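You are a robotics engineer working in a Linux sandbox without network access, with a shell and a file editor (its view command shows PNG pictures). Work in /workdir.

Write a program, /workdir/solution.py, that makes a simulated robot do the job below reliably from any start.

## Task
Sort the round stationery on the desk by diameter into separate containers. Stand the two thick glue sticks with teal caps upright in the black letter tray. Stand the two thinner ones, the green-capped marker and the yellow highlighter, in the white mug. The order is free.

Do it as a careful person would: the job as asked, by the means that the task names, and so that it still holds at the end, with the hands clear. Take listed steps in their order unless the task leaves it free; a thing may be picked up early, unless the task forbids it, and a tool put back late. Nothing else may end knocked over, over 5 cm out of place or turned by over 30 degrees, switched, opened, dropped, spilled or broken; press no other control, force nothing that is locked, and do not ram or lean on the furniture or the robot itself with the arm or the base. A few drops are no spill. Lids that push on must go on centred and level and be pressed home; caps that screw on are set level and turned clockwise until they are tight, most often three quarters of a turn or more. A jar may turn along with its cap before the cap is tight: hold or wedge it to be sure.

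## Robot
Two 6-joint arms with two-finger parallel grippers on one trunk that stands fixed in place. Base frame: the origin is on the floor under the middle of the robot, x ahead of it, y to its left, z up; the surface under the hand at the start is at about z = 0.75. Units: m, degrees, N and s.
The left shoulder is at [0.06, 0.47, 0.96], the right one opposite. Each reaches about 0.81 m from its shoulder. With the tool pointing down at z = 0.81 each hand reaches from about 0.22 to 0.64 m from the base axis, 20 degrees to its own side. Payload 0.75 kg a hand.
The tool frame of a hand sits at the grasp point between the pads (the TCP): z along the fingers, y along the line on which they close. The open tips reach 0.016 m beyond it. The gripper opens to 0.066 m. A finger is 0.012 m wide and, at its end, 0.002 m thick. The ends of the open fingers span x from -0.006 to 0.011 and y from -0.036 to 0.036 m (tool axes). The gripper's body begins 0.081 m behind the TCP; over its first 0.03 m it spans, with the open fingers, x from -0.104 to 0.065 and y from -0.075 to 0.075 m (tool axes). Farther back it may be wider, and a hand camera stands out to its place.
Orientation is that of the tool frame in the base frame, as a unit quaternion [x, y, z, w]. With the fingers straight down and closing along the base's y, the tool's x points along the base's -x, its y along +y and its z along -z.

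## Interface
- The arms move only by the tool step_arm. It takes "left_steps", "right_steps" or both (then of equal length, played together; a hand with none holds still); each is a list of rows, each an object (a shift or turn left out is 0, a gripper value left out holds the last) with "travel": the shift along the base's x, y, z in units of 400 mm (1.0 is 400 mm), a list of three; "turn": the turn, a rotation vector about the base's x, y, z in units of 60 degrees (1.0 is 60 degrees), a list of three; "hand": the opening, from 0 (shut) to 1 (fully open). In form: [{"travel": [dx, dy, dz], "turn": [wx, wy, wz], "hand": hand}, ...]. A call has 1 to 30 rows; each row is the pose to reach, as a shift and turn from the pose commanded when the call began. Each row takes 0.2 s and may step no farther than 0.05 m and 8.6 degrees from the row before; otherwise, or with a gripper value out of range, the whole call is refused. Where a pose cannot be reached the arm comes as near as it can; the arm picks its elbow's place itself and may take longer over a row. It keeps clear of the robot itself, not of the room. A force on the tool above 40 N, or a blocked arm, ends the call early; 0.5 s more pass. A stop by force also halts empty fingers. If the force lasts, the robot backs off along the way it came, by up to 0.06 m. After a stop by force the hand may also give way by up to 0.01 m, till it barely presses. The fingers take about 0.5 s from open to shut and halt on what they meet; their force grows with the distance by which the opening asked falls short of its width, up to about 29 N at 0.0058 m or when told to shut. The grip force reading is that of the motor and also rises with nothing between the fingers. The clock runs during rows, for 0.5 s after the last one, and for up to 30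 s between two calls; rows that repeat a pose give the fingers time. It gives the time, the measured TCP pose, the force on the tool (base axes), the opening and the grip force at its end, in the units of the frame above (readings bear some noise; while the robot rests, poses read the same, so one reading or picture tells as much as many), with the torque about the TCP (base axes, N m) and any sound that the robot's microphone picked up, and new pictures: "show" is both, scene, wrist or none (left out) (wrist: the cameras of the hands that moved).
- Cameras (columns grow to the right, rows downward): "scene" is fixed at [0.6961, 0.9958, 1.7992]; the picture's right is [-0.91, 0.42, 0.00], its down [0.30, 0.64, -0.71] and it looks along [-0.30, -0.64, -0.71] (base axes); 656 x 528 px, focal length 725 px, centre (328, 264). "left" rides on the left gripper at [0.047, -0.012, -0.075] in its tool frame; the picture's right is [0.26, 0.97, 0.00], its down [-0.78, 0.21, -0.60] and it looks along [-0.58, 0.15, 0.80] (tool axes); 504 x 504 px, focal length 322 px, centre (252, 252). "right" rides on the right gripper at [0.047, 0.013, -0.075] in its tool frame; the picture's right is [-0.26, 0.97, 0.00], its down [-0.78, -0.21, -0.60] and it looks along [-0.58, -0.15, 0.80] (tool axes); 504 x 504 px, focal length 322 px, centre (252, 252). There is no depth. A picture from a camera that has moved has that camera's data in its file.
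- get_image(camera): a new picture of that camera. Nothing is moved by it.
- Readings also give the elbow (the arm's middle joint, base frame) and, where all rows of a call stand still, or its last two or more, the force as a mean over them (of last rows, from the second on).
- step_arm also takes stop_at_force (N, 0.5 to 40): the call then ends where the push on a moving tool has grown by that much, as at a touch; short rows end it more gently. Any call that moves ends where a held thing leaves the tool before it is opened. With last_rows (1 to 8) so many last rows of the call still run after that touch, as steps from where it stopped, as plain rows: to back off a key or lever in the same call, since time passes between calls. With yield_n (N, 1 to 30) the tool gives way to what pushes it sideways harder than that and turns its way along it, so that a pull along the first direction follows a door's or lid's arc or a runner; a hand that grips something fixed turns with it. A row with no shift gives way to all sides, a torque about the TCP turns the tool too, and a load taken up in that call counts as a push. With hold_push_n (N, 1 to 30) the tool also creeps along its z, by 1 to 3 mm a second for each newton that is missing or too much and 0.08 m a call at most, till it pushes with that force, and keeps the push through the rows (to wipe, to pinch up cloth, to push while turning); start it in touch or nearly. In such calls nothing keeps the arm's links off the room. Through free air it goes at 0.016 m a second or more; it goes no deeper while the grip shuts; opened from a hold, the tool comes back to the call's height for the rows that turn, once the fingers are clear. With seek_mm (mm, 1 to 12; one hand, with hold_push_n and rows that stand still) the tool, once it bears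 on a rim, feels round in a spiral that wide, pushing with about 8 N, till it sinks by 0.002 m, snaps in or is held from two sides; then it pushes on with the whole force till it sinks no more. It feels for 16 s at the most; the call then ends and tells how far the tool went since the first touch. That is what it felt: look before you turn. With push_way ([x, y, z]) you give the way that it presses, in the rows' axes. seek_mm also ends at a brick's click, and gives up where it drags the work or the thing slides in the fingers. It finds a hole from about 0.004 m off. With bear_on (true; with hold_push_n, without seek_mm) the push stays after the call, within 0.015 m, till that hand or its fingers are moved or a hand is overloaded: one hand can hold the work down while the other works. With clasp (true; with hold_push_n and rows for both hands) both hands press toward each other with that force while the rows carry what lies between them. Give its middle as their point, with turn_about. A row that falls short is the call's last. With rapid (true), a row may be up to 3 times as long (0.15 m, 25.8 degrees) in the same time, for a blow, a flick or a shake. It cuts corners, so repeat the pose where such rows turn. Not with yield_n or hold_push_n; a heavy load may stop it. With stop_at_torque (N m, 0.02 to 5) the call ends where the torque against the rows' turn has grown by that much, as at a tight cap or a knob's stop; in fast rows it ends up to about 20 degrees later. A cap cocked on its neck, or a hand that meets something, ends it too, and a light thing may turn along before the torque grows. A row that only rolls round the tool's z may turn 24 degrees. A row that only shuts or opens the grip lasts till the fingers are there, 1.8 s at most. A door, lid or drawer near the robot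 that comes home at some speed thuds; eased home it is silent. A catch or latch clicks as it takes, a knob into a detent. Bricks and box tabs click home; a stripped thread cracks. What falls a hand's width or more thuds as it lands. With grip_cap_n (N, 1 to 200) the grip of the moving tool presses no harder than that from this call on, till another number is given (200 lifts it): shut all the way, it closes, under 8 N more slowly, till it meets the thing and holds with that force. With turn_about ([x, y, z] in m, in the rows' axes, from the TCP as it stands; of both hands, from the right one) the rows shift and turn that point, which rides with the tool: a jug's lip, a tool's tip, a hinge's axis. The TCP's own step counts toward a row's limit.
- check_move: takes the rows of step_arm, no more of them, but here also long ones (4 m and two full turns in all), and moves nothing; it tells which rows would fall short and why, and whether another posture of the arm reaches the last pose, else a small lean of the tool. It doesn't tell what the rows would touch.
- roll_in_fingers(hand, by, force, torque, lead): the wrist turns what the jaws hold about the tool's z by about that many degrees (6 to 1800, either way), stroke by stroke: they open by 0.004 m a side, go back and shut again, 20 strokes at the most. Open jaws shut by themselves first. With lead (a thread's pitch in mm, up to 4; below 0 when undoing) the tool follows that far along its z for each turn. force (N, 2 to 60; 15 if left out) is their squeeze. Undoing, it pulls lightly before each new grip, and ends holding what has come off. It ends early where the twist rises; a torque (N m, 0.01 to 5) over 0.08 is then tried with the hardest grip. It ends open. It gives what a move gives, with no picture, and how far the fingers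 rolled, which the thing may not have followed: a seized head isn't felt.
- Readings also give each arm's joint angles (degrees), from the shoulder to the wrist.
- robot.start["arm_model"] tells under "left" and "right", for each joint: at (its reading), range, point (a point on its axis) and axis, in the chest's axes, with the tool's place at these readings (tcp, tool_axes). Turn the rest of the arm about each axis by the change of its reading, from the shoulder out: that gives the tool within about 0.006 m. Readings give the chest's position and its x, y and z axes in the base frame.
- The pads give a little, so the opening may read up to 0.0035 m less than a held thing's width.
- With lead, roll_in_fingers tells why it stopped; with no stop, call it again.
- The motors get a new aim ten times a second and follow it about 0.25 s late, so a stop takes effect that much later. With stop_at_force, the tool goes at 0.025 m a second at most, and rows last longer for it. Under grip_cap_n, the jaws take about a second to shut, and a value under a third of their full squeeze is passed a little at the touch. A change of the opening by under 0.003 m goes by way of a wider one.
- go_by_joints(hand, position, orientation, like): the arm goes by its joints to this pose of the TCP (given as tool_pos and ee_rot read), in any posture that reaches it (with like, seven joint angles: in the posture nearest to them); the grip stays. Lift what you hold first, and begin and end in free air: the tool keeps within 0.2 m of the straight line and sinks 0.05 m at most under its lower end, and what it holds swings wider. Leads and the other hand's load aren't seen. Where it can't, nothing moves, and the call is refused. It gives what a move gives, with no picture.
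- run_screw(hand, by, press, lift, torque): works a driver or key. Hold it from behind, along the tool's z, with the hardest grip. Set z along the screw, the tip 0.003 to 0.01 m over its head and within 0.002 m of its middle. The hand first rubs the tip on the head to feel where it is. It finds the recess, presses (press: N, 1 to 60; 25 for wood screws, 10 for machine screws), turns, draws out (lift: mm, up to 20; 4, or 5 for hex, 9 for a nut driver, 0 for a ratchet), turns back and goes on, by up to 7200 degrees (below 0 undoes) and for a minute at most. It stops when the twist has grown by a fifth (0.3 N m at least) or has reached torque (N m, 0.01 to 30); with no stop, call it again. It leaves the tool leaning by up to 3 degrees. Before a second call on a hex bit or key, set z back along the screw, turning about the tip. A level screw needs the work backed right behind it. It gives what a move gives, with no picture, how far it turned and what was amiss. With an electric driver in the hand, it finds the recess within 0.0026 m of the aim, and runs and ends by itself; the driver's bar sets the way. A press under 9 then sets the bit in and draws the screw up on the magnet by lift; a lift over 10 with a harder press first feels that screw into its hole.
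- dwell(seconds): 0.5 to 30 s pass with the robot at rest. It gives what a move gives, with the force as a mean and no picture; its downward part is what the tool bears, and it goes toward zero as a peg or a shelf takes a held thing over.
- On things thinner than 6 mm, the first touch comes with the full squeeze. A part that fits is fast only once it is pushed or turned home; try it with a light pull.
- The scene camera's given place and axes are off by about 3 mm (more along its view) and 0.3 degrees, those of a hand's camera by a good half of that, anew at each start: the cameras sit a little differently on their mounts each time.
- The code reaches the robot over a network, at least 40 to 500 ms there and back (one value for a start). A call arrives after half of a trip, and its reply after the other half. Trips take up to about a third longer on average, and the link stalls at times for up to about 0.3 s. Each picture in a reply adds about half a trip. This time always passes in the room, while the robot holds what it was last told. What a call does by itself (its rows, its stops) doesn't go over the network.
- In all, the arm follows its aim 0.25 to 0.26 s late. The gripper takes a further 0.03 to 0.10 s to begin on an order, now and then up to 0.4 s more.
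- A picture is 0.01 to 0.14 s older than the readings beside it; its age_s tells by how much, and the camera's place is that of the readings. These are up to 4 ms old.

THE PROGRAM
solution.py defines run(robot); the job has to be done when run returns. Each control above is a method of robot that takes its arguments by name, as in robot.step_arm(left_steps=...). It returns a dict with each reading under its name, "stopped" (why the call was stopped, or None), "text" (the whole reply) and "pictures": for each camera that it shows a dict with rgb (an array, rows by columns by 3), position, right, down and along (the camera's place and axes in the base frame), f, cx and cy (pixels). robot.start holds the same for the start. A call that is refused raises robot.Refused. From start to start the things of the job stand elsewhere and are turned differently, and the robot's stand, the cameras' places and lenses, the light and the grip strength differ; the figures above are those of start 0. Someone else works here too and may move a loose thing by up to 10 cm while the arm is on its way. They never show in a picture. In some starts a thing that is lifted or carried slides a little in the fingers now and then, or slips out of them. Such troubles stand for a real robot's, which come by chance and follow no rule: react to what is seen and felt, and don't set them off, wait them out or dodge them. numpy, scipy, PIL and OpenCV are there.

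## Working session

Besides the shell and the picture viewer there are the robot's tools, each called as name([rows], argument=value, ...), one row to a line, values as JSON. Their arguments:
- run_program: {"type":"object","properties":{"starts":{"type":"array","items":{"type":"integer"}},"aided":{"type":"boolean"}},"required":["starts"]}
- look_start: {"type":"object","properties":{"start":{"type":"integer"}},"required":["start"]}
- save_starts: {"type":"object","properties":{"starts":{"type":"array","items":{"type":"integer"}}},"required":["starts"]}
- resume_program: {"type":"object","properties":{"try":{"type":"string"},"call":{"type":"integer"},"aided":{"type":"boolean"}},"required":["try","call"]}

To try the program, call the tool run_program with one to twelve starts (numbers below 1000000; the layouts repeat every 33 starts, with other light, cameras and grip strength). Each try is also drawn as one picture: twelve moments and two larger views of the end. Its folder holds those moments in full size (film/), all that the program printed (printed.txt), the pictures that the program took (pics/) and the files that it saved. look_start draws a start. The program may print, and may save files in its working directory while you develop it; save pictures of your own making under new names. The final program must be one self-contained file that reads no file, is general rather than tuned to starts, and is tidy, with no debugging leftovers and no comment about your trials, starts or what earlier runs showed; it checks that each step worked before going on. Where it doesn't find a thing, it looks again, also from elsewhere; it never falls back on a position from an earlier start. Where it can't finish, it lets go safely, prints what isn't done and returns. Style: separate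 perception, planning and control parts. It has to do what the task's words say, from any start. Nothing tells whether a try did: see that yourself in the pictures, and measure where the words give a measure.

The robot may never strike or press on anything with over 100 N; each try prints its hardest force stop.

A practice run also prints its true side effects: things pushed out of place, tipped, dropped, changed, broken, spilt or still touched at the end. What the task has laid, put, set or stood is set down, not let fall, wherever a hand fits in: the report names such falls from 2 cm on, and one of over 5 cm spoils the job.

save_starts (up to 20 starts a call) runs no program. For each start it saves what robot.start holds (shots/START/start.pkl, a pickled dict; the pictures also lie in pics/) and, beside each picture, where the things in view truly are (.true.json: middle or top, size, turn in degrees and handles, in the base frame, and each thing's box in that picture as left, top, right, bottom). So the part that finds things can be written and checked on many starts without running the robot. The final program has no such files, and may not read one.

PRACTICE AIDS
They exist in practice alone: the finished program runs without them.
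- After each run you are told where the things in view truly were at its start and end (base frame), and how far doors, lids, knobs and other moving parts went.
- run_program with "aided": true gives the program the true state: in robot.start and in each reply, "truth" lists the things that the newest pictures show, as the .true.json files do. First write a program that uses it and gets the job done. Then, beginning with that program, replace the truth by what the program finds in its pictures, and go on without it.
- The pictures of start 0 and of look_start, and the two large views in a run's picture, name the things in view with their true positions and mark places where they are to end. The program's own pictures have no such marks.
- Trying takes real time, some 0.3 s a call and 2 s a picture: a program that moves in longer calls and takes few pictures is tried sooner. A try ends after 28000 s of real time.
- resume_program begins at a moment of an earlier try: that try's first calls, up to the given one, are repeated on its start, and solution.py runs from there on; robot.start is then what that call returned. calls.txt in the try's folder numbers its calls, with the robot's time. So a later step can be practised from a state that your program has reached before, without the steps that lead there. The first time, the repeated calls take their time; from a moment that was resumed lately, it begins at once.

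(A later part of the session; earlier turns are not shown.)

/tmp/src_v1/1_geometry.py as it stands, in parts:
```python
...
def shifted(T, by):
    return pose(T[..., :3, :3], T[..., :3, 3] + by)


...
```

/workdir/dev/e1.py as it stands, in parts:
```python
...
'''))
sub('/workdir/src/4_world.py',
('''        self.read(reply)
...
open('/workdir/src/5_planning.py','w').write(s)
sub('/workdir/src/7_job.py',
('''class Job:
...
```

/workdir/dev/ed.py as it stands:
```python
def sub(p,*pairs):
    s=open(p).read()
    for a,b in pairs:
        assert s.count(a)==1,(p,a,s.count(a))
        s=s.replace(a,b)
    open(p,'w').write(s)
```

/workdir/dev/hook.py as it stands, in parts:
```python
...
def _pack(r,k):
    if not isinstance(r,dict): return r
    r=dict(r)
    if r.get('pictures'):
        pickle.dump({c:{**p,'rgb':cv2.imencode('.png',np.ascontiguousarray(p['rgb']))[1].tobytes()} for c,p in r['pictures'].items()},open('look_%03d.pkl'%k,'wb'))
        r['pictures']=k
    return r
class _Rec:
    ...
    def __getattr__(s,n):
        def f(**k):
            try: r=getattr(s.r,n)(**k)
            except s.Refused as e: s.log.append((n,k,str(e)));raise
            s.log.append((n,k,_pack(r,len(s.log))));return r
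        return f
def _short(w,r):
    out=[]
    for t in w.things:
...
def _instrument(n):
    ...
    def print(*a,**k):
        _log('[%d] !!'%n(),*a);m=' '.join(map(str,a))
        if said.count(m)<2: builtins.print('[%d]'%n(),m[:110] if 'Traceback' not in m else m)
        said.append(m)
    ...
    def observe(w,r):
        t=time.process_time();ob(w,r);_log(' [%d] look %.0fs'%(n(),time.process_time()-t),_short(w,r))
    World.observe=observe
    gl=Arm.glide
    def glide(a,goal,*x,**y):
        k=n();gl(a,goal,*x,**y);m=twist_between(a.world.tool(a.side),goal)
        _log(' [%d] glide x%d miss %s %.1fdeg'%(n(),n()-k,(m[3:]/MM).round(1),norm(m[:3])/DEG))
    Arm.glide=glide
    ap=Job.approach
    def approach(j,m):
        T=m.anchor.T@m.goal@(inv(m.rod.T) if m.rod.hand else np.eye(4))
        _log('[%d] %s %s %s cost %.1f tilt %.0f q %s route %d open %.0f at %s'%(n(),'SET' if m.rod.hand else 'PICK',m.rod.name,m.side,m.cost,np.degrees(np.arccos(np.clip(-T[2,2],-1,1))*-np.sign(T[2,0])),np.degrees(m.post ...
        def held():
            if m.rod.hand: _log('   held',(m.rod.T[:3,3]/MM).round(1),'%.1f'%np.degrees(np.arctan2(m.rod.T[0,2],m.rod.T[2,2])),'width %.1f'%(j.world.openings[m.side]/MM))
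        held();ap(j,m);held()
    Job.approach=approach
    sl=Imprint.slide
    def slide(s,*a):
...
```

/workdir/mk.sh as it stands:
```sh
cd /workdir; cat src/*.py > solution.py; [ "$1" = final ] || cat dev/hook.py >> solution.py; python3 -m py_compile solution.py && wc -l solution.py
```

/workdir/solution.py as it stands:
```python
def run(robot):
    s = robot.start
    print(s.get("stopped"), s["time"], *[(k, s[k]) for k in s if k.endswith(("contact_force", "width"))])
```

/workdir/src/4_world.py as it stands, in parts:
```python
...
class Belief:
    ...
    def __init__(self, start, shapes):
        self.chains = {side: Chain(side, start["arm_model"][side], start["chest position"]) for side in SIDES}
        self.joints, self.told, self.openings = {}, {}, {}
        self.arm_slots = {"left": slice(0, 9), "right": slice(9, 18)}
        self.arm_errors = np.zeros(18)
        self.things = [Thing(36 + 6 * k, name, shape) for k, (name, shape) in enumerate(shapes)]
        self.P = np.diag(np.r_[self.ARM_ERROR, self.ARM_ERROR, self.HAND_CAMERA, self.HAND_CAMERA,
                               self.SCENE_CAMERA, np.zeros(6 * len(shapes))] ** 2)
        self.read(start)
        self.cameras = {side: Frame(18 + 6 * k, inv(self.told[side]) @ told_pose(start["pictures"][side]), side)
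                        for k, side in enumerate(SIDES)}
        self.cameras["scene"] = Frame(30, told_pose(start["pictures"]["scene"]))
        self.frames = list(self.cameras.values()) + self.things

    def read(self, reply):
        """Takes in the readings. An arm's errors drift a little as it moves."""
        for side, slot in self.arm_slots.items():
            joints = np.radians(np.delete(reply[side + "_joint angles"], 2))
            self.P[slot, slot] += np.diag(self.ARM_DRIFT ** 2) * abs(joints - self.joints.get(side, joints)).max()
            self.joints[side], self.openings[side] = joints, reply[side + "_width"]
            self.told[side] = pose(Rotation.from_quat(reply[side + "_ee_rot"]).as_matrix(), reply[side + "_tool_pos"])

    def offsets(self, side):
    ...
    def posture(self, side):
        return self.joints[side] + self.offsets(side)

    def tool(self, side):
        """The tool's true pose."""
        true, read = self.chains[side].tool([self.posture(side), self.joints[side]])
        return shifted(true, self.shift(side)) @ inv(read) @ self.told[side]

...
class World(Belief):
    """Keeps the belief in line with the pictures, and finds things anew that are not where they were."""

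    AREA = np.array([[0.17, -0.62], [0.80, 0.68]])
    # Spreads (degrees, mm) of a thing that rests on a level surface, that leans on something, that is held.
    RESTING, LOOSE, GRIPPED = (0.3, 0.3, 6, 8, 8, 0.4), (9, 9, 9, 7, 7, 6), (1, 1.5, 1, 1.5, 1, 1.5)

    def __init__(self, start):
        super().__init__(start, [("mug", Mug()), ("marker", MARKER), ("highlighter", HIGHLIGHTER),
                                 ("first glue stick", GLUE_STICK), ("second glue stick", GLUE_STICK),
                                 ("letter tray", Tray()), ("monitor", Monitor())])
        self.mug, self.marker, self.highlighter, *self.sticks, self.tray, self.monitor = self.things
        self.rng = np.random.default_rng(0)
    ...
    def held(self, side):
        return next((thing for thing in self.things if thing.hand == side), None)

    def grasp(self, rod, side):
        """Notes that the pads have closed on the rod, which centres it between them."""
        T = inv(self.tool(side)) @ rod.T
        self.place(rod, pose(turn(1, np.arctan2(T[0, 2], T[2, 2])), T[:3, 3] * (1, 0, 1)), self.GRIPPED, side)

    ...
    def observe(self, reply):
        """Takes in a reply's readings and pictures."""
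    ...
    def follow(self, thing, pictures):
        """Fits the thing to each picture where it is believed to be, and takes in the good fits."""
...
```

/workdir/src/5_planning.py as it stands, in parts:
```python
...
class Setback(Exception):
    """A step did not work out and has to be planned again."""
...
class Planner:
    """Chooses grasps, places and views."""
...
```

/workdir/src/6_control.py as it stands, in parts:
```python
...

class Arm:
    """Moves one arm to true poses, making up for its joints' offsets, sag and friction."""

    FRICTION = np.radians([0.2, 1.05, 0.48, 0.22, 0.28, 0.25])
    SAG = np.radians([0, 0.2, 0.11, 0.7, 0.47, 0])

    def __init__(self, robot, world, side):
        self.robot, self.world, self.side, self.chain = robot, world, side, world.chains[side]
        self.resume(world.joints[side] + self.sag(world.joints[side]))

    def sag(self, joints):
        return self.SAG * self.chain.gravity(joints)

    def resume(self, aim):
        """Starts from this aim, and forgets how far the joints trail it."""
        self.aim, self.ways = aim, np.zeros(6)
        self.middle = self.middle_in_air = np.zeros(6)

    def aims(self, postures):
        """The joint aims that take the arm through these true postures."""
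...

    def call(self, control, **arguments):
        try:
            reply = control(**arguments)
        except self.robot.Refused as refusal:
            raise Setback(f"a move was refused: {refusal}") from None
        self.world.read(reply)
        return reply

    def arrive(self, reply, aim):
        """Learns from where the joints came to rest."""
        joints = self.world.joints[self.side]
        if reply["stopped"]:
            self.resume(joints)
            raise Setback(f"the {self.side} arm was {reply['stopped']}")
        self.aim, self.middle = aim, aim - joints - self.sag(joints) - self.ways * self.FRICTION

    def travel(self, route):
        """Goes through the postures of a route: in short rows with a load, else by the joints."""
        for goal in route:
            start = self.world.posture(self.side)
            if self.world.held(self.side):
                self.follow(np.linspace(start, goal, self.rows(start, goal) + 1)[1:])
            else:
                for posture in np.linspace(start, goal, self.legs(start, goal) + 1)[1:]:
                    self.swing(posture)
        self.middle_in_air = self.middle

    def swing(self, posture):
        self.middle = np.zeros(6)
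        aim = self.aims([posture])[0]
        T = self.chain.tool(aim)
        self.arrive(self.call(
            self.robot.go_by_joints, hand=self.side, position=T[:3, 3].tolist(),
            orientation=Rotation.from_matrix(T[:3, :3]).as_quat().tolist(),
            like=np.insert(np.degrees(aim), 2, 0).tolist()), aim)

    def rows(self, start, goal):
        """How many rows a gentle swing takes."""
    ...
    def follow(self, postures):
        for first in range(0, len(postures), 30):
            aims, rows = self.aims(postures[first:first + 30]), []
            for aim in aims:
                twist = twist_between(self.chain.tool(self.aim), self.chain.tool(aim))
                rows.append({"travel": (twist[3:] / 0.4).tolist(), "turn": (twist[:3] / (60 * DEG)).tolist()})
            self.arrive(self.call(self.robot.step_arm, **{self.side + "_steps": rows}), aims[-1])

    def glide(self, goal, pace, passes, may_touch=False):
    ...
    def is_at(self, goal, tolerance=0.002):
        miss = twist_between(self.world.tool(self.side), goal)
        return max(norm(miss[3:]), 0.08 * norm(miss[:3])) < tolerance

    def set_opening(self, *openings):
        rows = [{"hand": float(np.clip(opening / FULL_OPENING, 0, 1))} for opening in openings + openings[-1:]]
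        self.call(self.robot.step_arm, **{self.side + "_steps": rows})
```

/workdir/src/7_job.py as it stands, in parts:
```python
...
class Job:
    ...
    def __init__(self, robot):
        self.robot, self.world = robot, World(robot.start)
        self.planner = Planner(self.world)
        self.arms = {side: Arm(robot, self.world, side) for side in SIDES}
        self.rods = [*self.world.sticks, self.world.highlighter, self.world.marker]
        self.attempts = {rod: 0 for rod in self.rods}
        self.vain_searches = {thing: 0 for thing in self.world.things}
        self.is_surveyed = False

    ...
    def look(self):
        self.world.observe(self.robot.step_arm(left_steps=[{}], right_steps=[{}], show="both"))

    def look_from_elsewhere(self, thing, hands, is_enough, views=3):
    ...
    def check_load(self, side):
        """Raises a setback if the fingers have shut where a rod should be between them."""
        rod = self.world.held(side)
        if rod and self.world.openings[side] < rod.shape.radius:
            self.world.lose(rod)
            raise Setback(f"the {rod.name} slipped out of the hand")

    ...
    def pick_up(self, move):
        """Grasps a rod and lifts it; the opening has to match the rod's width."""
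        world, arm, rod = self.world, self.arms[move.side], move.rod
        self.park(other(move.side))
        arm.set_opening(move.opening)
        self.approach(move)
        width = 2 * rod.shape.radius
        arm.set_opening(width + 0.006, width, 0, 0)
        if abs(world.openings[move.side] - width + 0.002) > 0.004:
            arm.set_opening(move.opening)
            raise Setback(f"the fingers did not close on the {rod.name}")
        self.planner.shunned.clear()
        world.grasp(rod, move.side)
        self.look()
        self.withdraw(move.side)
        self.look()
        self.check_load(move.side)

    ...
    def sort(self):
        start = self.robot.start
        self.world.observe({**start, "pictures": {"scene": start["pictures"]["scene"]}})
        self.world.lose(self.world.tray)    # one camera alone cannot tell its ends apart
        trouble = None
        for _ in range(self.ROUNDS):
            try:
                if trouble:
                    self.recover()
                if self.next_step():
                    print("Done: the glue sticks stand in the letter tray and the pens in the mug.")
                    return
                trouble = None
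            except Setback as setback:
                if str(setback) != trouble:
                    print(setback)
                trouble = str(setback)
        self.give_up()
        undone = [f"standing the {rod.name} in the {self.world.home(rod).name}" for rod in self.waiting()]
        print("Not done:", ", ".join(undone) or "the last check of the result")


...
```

```bash
cd /workdir && cp -r src old/src_v5 && python3 - <<'E'
import sys;sys.path.insert(0,'dev')
from ed import sub
sub('src/4_world.py',
('''        self.joints, self.told, self.openings = {}, {}, {}
''','''        self.joints, self.told, self.openings, self.squeezes, self.forces = {}, {}, {}, {}, {}
'''),
('''            self.joints[side], self.openings[side] = joints, reply[side + "_width"]
''','''            self.joints[side], self.openings[side] = joints, reply[side + "_width"]
            self.squeezes[side], self.forces[side] = reply[side + "_grasp_force"], reply[side + "_contact_force"]
'''),
('''    def grasp(self, rod, side):
''','''    def is_gripping(self, rod, side):
        """Whether the fingers squeeze something that is thick enough to be the rod."""
        return self.openings[side] > rod.shape.radius and self.squeezes[side] > self.LEAST_SQUEEZE

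    def grasp(self, rod, side):
'''),
('''    # Spreads (degrees, mm) of a thing that rests''','''    LEAST_SQUEEZE = 8.0
    # Spreads (degrees, mm) of a thing that rests'''))
sub('src/6_control.py',
('''class Arm:
''','''class Body:
    """Passes calls on to the robot, and its readings to the world."""

    def __init__(self, robot, world):
        self.robot, self.world = robot, world
        self.arms = {side: Arm(self, side) for side in SIDES}

    def call(self, control, **arguments):
        try:
            reply = getattr(self.robot, control)(**arguments)
        except self.robot.Refused as refusal:
            raise Setback(f"a move was refused: {refusal}") from None
        self.world.read(reply)
        if reply["stopped"]:    # a stop leaves both arms aiming at where they are
            for side, arm in self.arms.items():
                arm.resume(self.world.joints[side])
        return reply

    def take_pictures(self):
        return self.call("step_arm", left_steps=[{}], right_steps=[{}], show="both")


class Arm:
'''),
('''    SAG = np.radians([0, 0.2, 0.11, 0.7, 0.47, 0])

    def __init__(self, robot, world, side):
        self.robot, self.world, self.side, self.chain = robot, world, side, world.chains[side]
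        self.resume(world.joints[side] + self.sag(world.joints[side]))
''','''    SAG = np.radians([0, 0.2, 0.11, 0.7, 0.47, 0])
    BEARING = 10.0      # an upward force (N) that is more than the joints' friction

    def __init__(self, body, side):
        self.body, self.world, self.side, self.chain = body, body.world, side, body.world.chains[side]
        self.resume(self.world.joints[side] + self.sag(self.world.joints[side]))
'''),
('''    def call(self, control, **arguments):
        try:
            reply = control(**arguments)
        except self.robot.Refused as refusal:
            raise Setback(f"a move was refused: {refusal}") from None
        self.world.read(reply)
        return reply
''','''    def step(self, rows):
        return self.body.call("step_arm", **{self.side + "_steps": rows})
'''),
('''        joints = self.world.joints[self.side]
        if reply["stopped"]:
            self.resume(joints)
            raise Setback(f"the {self.side} arm was {reply['stopped']}")
''','''        if reply["stopped"]:
            raise Setback(f"the {self.side} arm was {reply['stopped']}")
        joints = self.world.joints[self.side]
'''),
('''        self.arrive(self.call(
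            self.robot.go_by_joints, hand''','''        self.arrive(self.body.call(
            "go_by_joints", hand'''),
('''            self.arrive(self.call(self.robot.step_arm, **{self.side + "_steps": rows}), aims[-1])
''','''            self.arrive(self.step(rows), aims[-1])
'''),
('''                self.middle_in_air = self.middle
            if self.is_at(goal):
                return
''','''                self.middle_in_air = self.middle
            elif self.world.forces[self.side][2] > self.BEARING:
                self.ease_off()
                return
            if self.is_at(goal):
                return

    def ease_off(self):
        """Stops pressing on what the hand has come down on."""
        self.ways, self.middle = np.zeros(6), self.middle_in_air
        self.follow([self.world.posture(self.side)])
'''),
('''    def set_opening(self, *openings):
        rows = [{"hand": float(np.clip(opening / FULL_OPENING, 0, 1))} for opening in openings + openings[-1:]]
        self.call(self.robot.step_arm, **{self.side + "_steps": rows})
''','''    def set_opening(self, *openings):
        """Takes the fingers through these openings; if a stop halts them, they are told the last one again."""
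        rows = [{"hand": float(np.clip(opening / FULL_OPENING, 0, 1))} for opening in openings + openings[-1:]]
        for _ in range(3):
            if not self.step(rows)["stopped"]:
                return
            rows = rows[-1:] * 4
        raise Setback(f"the {self.side} fingers are stopped again and again")
'''))
sub('src/7_job.py',
('''        self.robot, self.world = robot, World(robot.start)
        self.planner = Planner(self.world)
        self.arms = {side: Arm(robot, self.world, side) for side in SIDES}
''','''        self.start, self.world = robot.start, World(robot.start)
        self.planner, self.body = Planner(self.world), Body(robot, self.world)
        self.arms = self.body.arms
'''),
('''        self.world.observe(self.robot.step_arm(left_steps=[{}], right_steps=[{}], show="both"))
''','''        self.world.observe(self.body.take_pictures())
'''),
('''        """Raises a setback if the fingers have shut where a rod should be between them."""
        rod = self.world.held(side)
        if rod and self.world.openings[side] < rod.shape.radius:
''','''        """Raises a setback if the fingers no longer squeeze the rod that they should hold."""
        rod = self.world.held(side)
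        if rod and not self.world.is_gripping(rod, side):
'''),
('''        """Grasps a rod and lifts it; the opening has to match the rod's width."""''',
 '''        """Grasps a rod and lifts it; the fingers have to squeeze it at an opening that matches its width."""'''),
('''        width = 2 * rod.shape.radius
        arm.set_opening(width + 0.006, width, 0, 0)
        if abs(world.openings[move.side] - width + 0.002) > 0.004:
            arm.set_opening(move.opening)
            raise Setback(f"the fingers did not close on the {rod.name}")
''','''        width = 2 * rod.shape.radius
        try:
            arm.set_opening(width + 0.006, width, 0, 0)
            if not world.is_gripping(rod, move.side) or abs(world.openings[move.side] - width + 0.002) > 0.004:
                raise Setback(f"the fingers did not close on the {rod.name}")
        except Setback:
            arm.set_opening(move.opening)
            raise
'''),
('''        start = self.robot.start
        self.world.observe({**start, "pictures": {"scene": start["pictures"]["scene"]}})
''','''        self.world.observe({**self.start, "pictures": {"scene": self.start["pictures"]["scene"]}})
'''))
E
grep -n "self.robot\|\.call(" src/*.py
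```

```text
src/6_control.py:9:        self.robot, self.world = robot, world
src/6_control.py:14:            reply = getattr(self.robot, control)(**arguments)
src/6_control.py:15:        except self.robot.Refused as refusal:
src/6_control.py:24:        return self.call("step_arm", left_steps=[{}], right_steps=[{}], show="both")
src/6_control.py:56:        return self.body.call("step_arm", **{self.side + "_steps": rows})
src/6_control.py:80:        self.arrive(self.body.call(
```

```bash
cd /workdir && python3 - <<'E'
import sys;sys.path.insert(0,'dev')
from ed import sub
sub('dev/hook.py',
('''    ap=Job.approach
''','''    eo=Arm.ease_off
    def ease_off(a):
        f,p=a.world.forces[a.side],a.world.told[a.side][:3,3];eo(a)
        print('EASE',np.round(f).tolist(),np.round(a.world.forces[a.side]).tolist(),((a.world.told[a.side][:3,3]-p)/MM).round(1))
    Arm.ease_off=ease_off
    ap=Job.approach
'''),
('''            s.log.append((n,k,_pack(r,len(s.log))));return r
''','''            s.log.append((n,k,_pack(r,len(s.log))))
            if r.get('stopped') and 'force' in r['stopped']: print('STOP',r['stopped'][:70],r['left_width'],r['right_width'])
            return r
'''))
open('dev/press.py','w').write('''
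# ---- development test: the harness aims pen grasps too low; at some starts the arm does not ease off
_ap2=Job.approach
def _approach(j,m):
    if not m.rod.hand and m.rod not in j.world.sticks and j.attempts[m.rod]==1:
        m.goal=inv(m.anchor.T)@shifted(m.anchor.T@m.goal,-0.0012*UP)
        Arm.BEARING=99 if j.rods.index(m.rod)==2 else 10
        if Arm.BEARING==99:
            _ap2(j,m);a=j.arms[m.side]
            for _ in range(6):
                if j.world.forces[m.side][2]>22: break
                a.glide(shifted(j.world.tool(m.side),-0.003*UP),0.005,1,may_touch=True)
            print('TEST PRESS',np.round(j.world.forces[m.side]));Arm.BEARING=10;return
    _ap2(j,m)
Job.approach=_approach
''')
E
bash mk.sh && cat dev/press.py >> solution.py
```

```text
1938 solution.py
```

run_program(starts=[101,106,5,23], aided=true)

```text
start 101: the program ran to its end; ended at 288 s after 124 calls; force stops 1, the hardest at 40 N; side effects: none; picture: runs/025_start101/film.png
truly, at the start (base frame, m): glue stick middle [0.3, 0.028, 0.798], turned -166.0 degrees; tray top [0.344, 0.312, 0.754], turned -9.0 degrees; glue stick middle [0.41, 0.002, 0.798], turned -115.0 degrees; marker pen middle [0.251, -0.028, 0.759], turned 99.0 degrees; mug middle [0.302, -0.177, 0.797], turned -100.0 degrees; highlighter middle [0.249, -0.342, 0.758], turned -106.0 degrees; right monitor power key middle [0.549, -0.217, 0.866], slid to -0.0 (shut 0.0, open 0.002); right monitor brighter key middle [0.575, -0.218, 0.867], slid to -0.0 (shut 0.0, open 0.002); right monitor dimmer key middle [0.597, -0.219, 0.868], slid to -0.0 (shut 0.0, open 0.002); letter tray middle [0.344, 0.312, 0.782], turned -9.0 degrees
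truly, at the end (base frame, m): glue stick middle [0.346, 0.308, 0.802], turned -107.0 degrees; tray top [0.344, 0.312, 0.754], turned -9.0 degrees; glue stick middle [0.303, 0.245, 0.802], turned -40.0 degrees; marker pen middle [0.328, -0.165, 0.824], turned -54.0 degrees; mug middle [0.302, -0.177, 0.797], turned -100.0 degrees; highlighter middle [0.299, -0.147, 0.815], turned -98.0 degrees; right monitor power key middle [0.549, -0.217, 0.866], slid to -0.0 (shut 0.0, open 0.002); right monitor brighter key middle [0.575, -0.218, 0.867], slid to -0.0 (shut 0.0, open 0.002); right monitor dimmer key middle [0.597, -0.219, 0.868], slid to -0.0 (shut 0.0, open 0.002); letter tray middle [0.344, 0.312, 0.782], turned -9.0 degrees
truly, parts that move: right monitor power key slides from 0 (shut) to 2 (open) mm: -0 at the start, -0 to -0 on the way, -0 at the end; right monitor brighter key slides from 0 (shut) to 2 (open) mm: -0 at the start, -0 to -0 on the way, -0 at the end; right monitor dimmer key slides from 0 (shut) to 2 (open) mm: -0 at the start, -0 to -0 on the way, -0 at the end; right monitor screen turns from 0 (shut) to 12 (open) degrees: 1.6 at the start, 1.6 to 1.6 on the way, 1.6 at the end
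[30] EASE [3.0, 1.0, 16.0] [-2.0, 2.0, -3.0] [0.3 0.  0.2]
[33] EASE [-6.0, 5.0, 13.0] [3.0, -2.0, 2.0] [ 0.1 -0.6  0.2]
[53] EASE [2.0, -4.0, 12.0] [2.0, 0.0, -2.0] [-0.1 -0.1  0.1]
[67] TEST PRESS [-0. -2. 26.]
[68] STOP stopped in row 1 (right hand): the force on the tool passed its limit  0.0659 0.0269
[124] Done: the glue sticks stand in the letter tray and the pens in the mug.

start 106: the program ran to its end; ended at 305 s after 136 calls; force stops 0; side effects: none; picture: runs/025_start106/film.png
truly, at the start (base frame, m): glue stick middle [0.37, 0.114, 0.798], turned 120.0 degrees; tray top [0.453, 0.383, 0.754], turned 180.0 degrees; glue stick middle [0.547, -0.058, 0.798], turned 71.0 degrees; marker pen middle [0.384, -0.165, 0.759], turned -99.0 degrees; mug middle [0.53, 0.045, 0.797], turned 107.0 degrees; highlighter middle [0.338, -0.357, 0.758], turned -141.0 degrees; right monitor power key middle [0.599, -0.217, 0.866], slid to -0.0 (shut 0.0, open 0.002); right monitor brighter key middle [0.625, -0.218, 0.867], slid to -0.0 (shut 0.0, open 0.002); right monitor dimmer key middle [0.647, -0.219, 0.868], slid to -0.0 (shut 0.0, open 0.002); right monitor cord middle [0.647, -0.44, 0.796]; letter tray middle [0.453, 0.383, 0.782], turned 180.0 degrees
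truly, at the end (base frame, m): glue stick middle [0.423, 0.315, 0.802], turned 180.0 degrees; tray top [0.453, 0.383, 0.754], turned 180.0 degrees; glue stick middle [0.452, 0.385, 0.802], turned 176.0 degrees; marker pen middle [0.514, 0.028, 0.823], turned -148.0 degrees; mug middle [0.53, 0.045, 0.797], turned 107.0 degrees; highlighter middle [0.55, 0.034, 0.816], turned -128.0 degrees; right monitor power key middle [0.599, -0.217, 0.866], slid to -0.0 (shut 0.0, open 0.002)
truly, parts that move: right monitor power key slides from 0 (shut) to 2 (open) mm: -0 at the start, -0 to -0 on the way, -0 at the end; right monitor brighter key slides from 0 (shut) to 2 (open) mm: -0 at the start, -0 to -0 on the way, -0 at the end; right monitor dimmer key slides from 0 (shut) to 2 (open) mm: -0 at the start, -0 to -0 on the way, -0 at the end; right monitor screen turns from 0 (shut) to 12 (open) degrees: 1.6 at the start, 1.6 to 1.6 on the way, 1.6 at the end; folder cover turns from 0 (shut) to 180 (open) degrees: 180 at the start, 180 to 180 on the way, 180 at the end; right mouse right button slides from 0 (shut) to 1 (open) mm: -0 at the start, -0 to -0 on the way, -0 at the end
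[73] EASE [2.0, -3.0, 12.0] [-2.0, 1.0, -3.0] [-0.6  0.5  0.4]
[76] EASE [6.0, -5.0, 13.0] [-2.0, 2.0, -3.0] [-0.5  0.4  0.4]
[90] TEST PRESS [ 2.  1. 26.]
[97] SLID -4.2deg [0.5 0.  0.9]
[117] EASE [9.0, 2.0, 14.0] [3.0, 2.0, -2.0] [-0.1 -0.1  0.1]
[136] Done: the glue sticks stand in the letter tray and the pens in the mug.

start 5: the program ran to its end; ended at 271 s after 115 calls; force stops 0; side effects: none; picture: runs/025_start5/film.png
truly, at the start (base frame, m): glue stick middle [0.322, 0.08, 0.798], turned -44.0 degrees; tray top [0.436, 0.368, 0.754], turned -80.0 degrees; glue stick middle [0.527, 0.004, 0.798], turned -132.0 degrees; marker pen middle [0.335, -0.159, 0.759], turned 122.0 degrees; mug middle [0.48, -0.235, 0.797], turned -100.0 degrees; highlighter middle [0.346, -0.372, 0.758], turned 52.0 degrees; right monitor power key middle [0.599, -0.217, 0.866], slid to -0.0 (shut 0.0, open 0.002); right monitor brighter key middle [0.625, -0.218, 0.867], slid to -0.0 (shut 0.0, open 0.002); right monitor dimmer key middle [0.647, -0.219, 0.868], slid to -0.0 (shut 0.0, open 0.002)
truly, at the end (base frame, m): glue stick middle [0.437, 0.368, 0.802], turned 17.0 degrees; tray top [0.436, 0.368, 0.754], turned -80.0 degrees; glue stick middle [0.371, 0.328, 0.802], turned -72.0 degrees; marker pen middle [0.491, -0.235, 0.823], turned -88.0 degrees; mug middle [0.48, -0.235, 0.797], turned -100.0 degrees; highlighter middle [0.482, -0.203, 0.815], turned 58.0 degrees; right monitor power key middle [0.599, -0.217, 0.866], slid to -0.0 (shut 0.0, open 0.002)
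truly, parts that move: right monitor power key slides from 0 (shut) to 2 (open) mm: -0 at the start, -0 to -0 on the way, -0 at the end; right monitor brighter key slides from 0 (shut) to 2 (open) mm: -0 at the start, -0 to -0 on the way, -0 at the end; right monitor dimmer key slides from 0 (shut) to 2 (open) mm: -0 at the start, -0 to -0 on the way, -0 at the end; right monitor screen turns from 0 (shut) to 12 (open) degrees: 1.6 at the start, 1.6 to 1.6 on the way, 1.6 at the end; right monitor tilt joint turns from -5 (shut) to 22 (open) degrees: 0 at the start, 0 to 0 on the way, 0 at the end; right mouse right button slides from 0 (shut) to 1 (open) mm: -0 at the start, -0 to -0 on the way, -0 at the end; right mouse left button slides from 0 (shut) to 1 (open) mm: -0 at the start, -0 to -0 on the way, -0 at the end
[62] the highlighter is not where it was
[96] EASE [-2.0, 0.0, 10.0] [-4.0, -7.0, -1.0] [-0.3 -0.3  0.1]
[115] Done: the glue sticks stand in the letter tray and the pens in the mug.

start 23: the program ran to its end; ended at 245 s after 111 calls; force stops 1, the hardest at 40 N; side effects: none; picture: runs/025_start23/film.png
truly, at the start (base frame, m): glue stick middle [0.446, -0.017, 0.798], turned 1.0 degrees; tray top [0.42, 0.309, 0.754], turned 23.0 degrees; glue stick middle [0.444, 0.047, 0.798], turned -171.0 degrees; marker pen middle [0.307, -0.179, 0.759], turned 94.0 degrees; mug middle [0.415, -0.192, 0.797], turned 115.0 degrees; highlighter middle [0.33, -0.309, 0.758], turned -23.0 degrees; letter tray middle [0.42, 0.309, 0.782], turned 23.0 degrees
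truly, at the end (base frame, m): glue stick middle [0.422, 0.307, 0.802], turned -14.0 degrees; tray top [0.42, 0.309, 0.754], turned 23.0 degrees; glue stick middle [0.425, 0.384, 0.802], turned -171.0 degrees; marker pen middle [0.402, -0.207, 0.823], turned 148.0 degrees; mug middle [0.415, -0.192, 0.797], turned 115.0 degrees; highlighter middle [0.433, -0.222, 0.817], turned -95.0 degrees; letter tray middle [0.42, 0.309, 0.782], turned 23.0 degrees
truly, parts that move: right monitor power key slides from 0 (shut) to 2 (open) mm: -0 at the start, -0 to -0 on the way, -0 at the end; right monitor brighter key slides from 0 (shut) to 2 (open) mm: -0 at the start, -0 to -0 on the way, -0 at the end; right monitor dimmer key slides from 0 (shut) to 2 (open) mm: -0 at the start, -0 to -0 on the way, -0 at the end; right monitor screen turns from 0 (shut) to 12 (open) degrees: 1.6 at the start, 1.6 to 1.6 on the way, 1.6 at the end; right monitor tilt joint turns from -5 (shut) to 22 (open) degrees: 0 at the start, 0 to 0 on the way, 0 at the end; right monitor height slide slides from 0 (shut) to 100 (open) mm: 46.7 at the start, 46.7 to 46.7 on the way, 46.7 at the end
[29] EASE [2.0, 2.0, 11.0] [-2.0, 1.0, -3.0] [ 0.1 -0.1  0.1]
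[32] EASE [5.0, 1.0, 12.0] [-1.0, 1.0, 0.0] [ 0.2 -0.1  0.2]
[53] EASE [3.0, 1.0, 11.0] [-1.0, -2.0, -2.0] [0.  0.  0.1]
[56] EASE [-0.0, 0.0, 11.0] [-10.0, -1.0, -2.0] [0.3 0.  0.5]
[71] TEST PRESS [-12.  -8.  25.]
[72] STOP stopped in row 2 (right hand): the force on the tool passed its limit  0.0662 0.0171
[111] Done: the glue sticks stand in the letter tray and the pens in the mug.
```

```bash
cd /workdir && bash mk.sh final && md5sum solution.py && awk 'length>120' solution.py | wc -l; grep -n "print(\|open(\|truth\|pickle" solution.py; python3 -m pyflakes solution.py 2>&1 | head
```

```text
1851 solution.py
38ac0370985ba769488c323158f06d2f  solution.py
0
995:        rod.imprint = rod.imprint or Imprint(picture, rod.shape, rod.T, self.cameras[rod.hand].T)
1225:        def is_open(a, b):
1228:        if is_open(start, goal):
1243:                if edge not in proven and not is_open(*nodes[list(edge)]):
1769:                    print(setback)
1782:                print(setback)
1838:                    print("Done: the glue sticks stand in the letter tray and the pens in the mug.")
1843:                    print(setback)
1847:        print("Not done:", ", ".join(undone) or "the last check of the result")
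python3.13: No module named pyflakes
```

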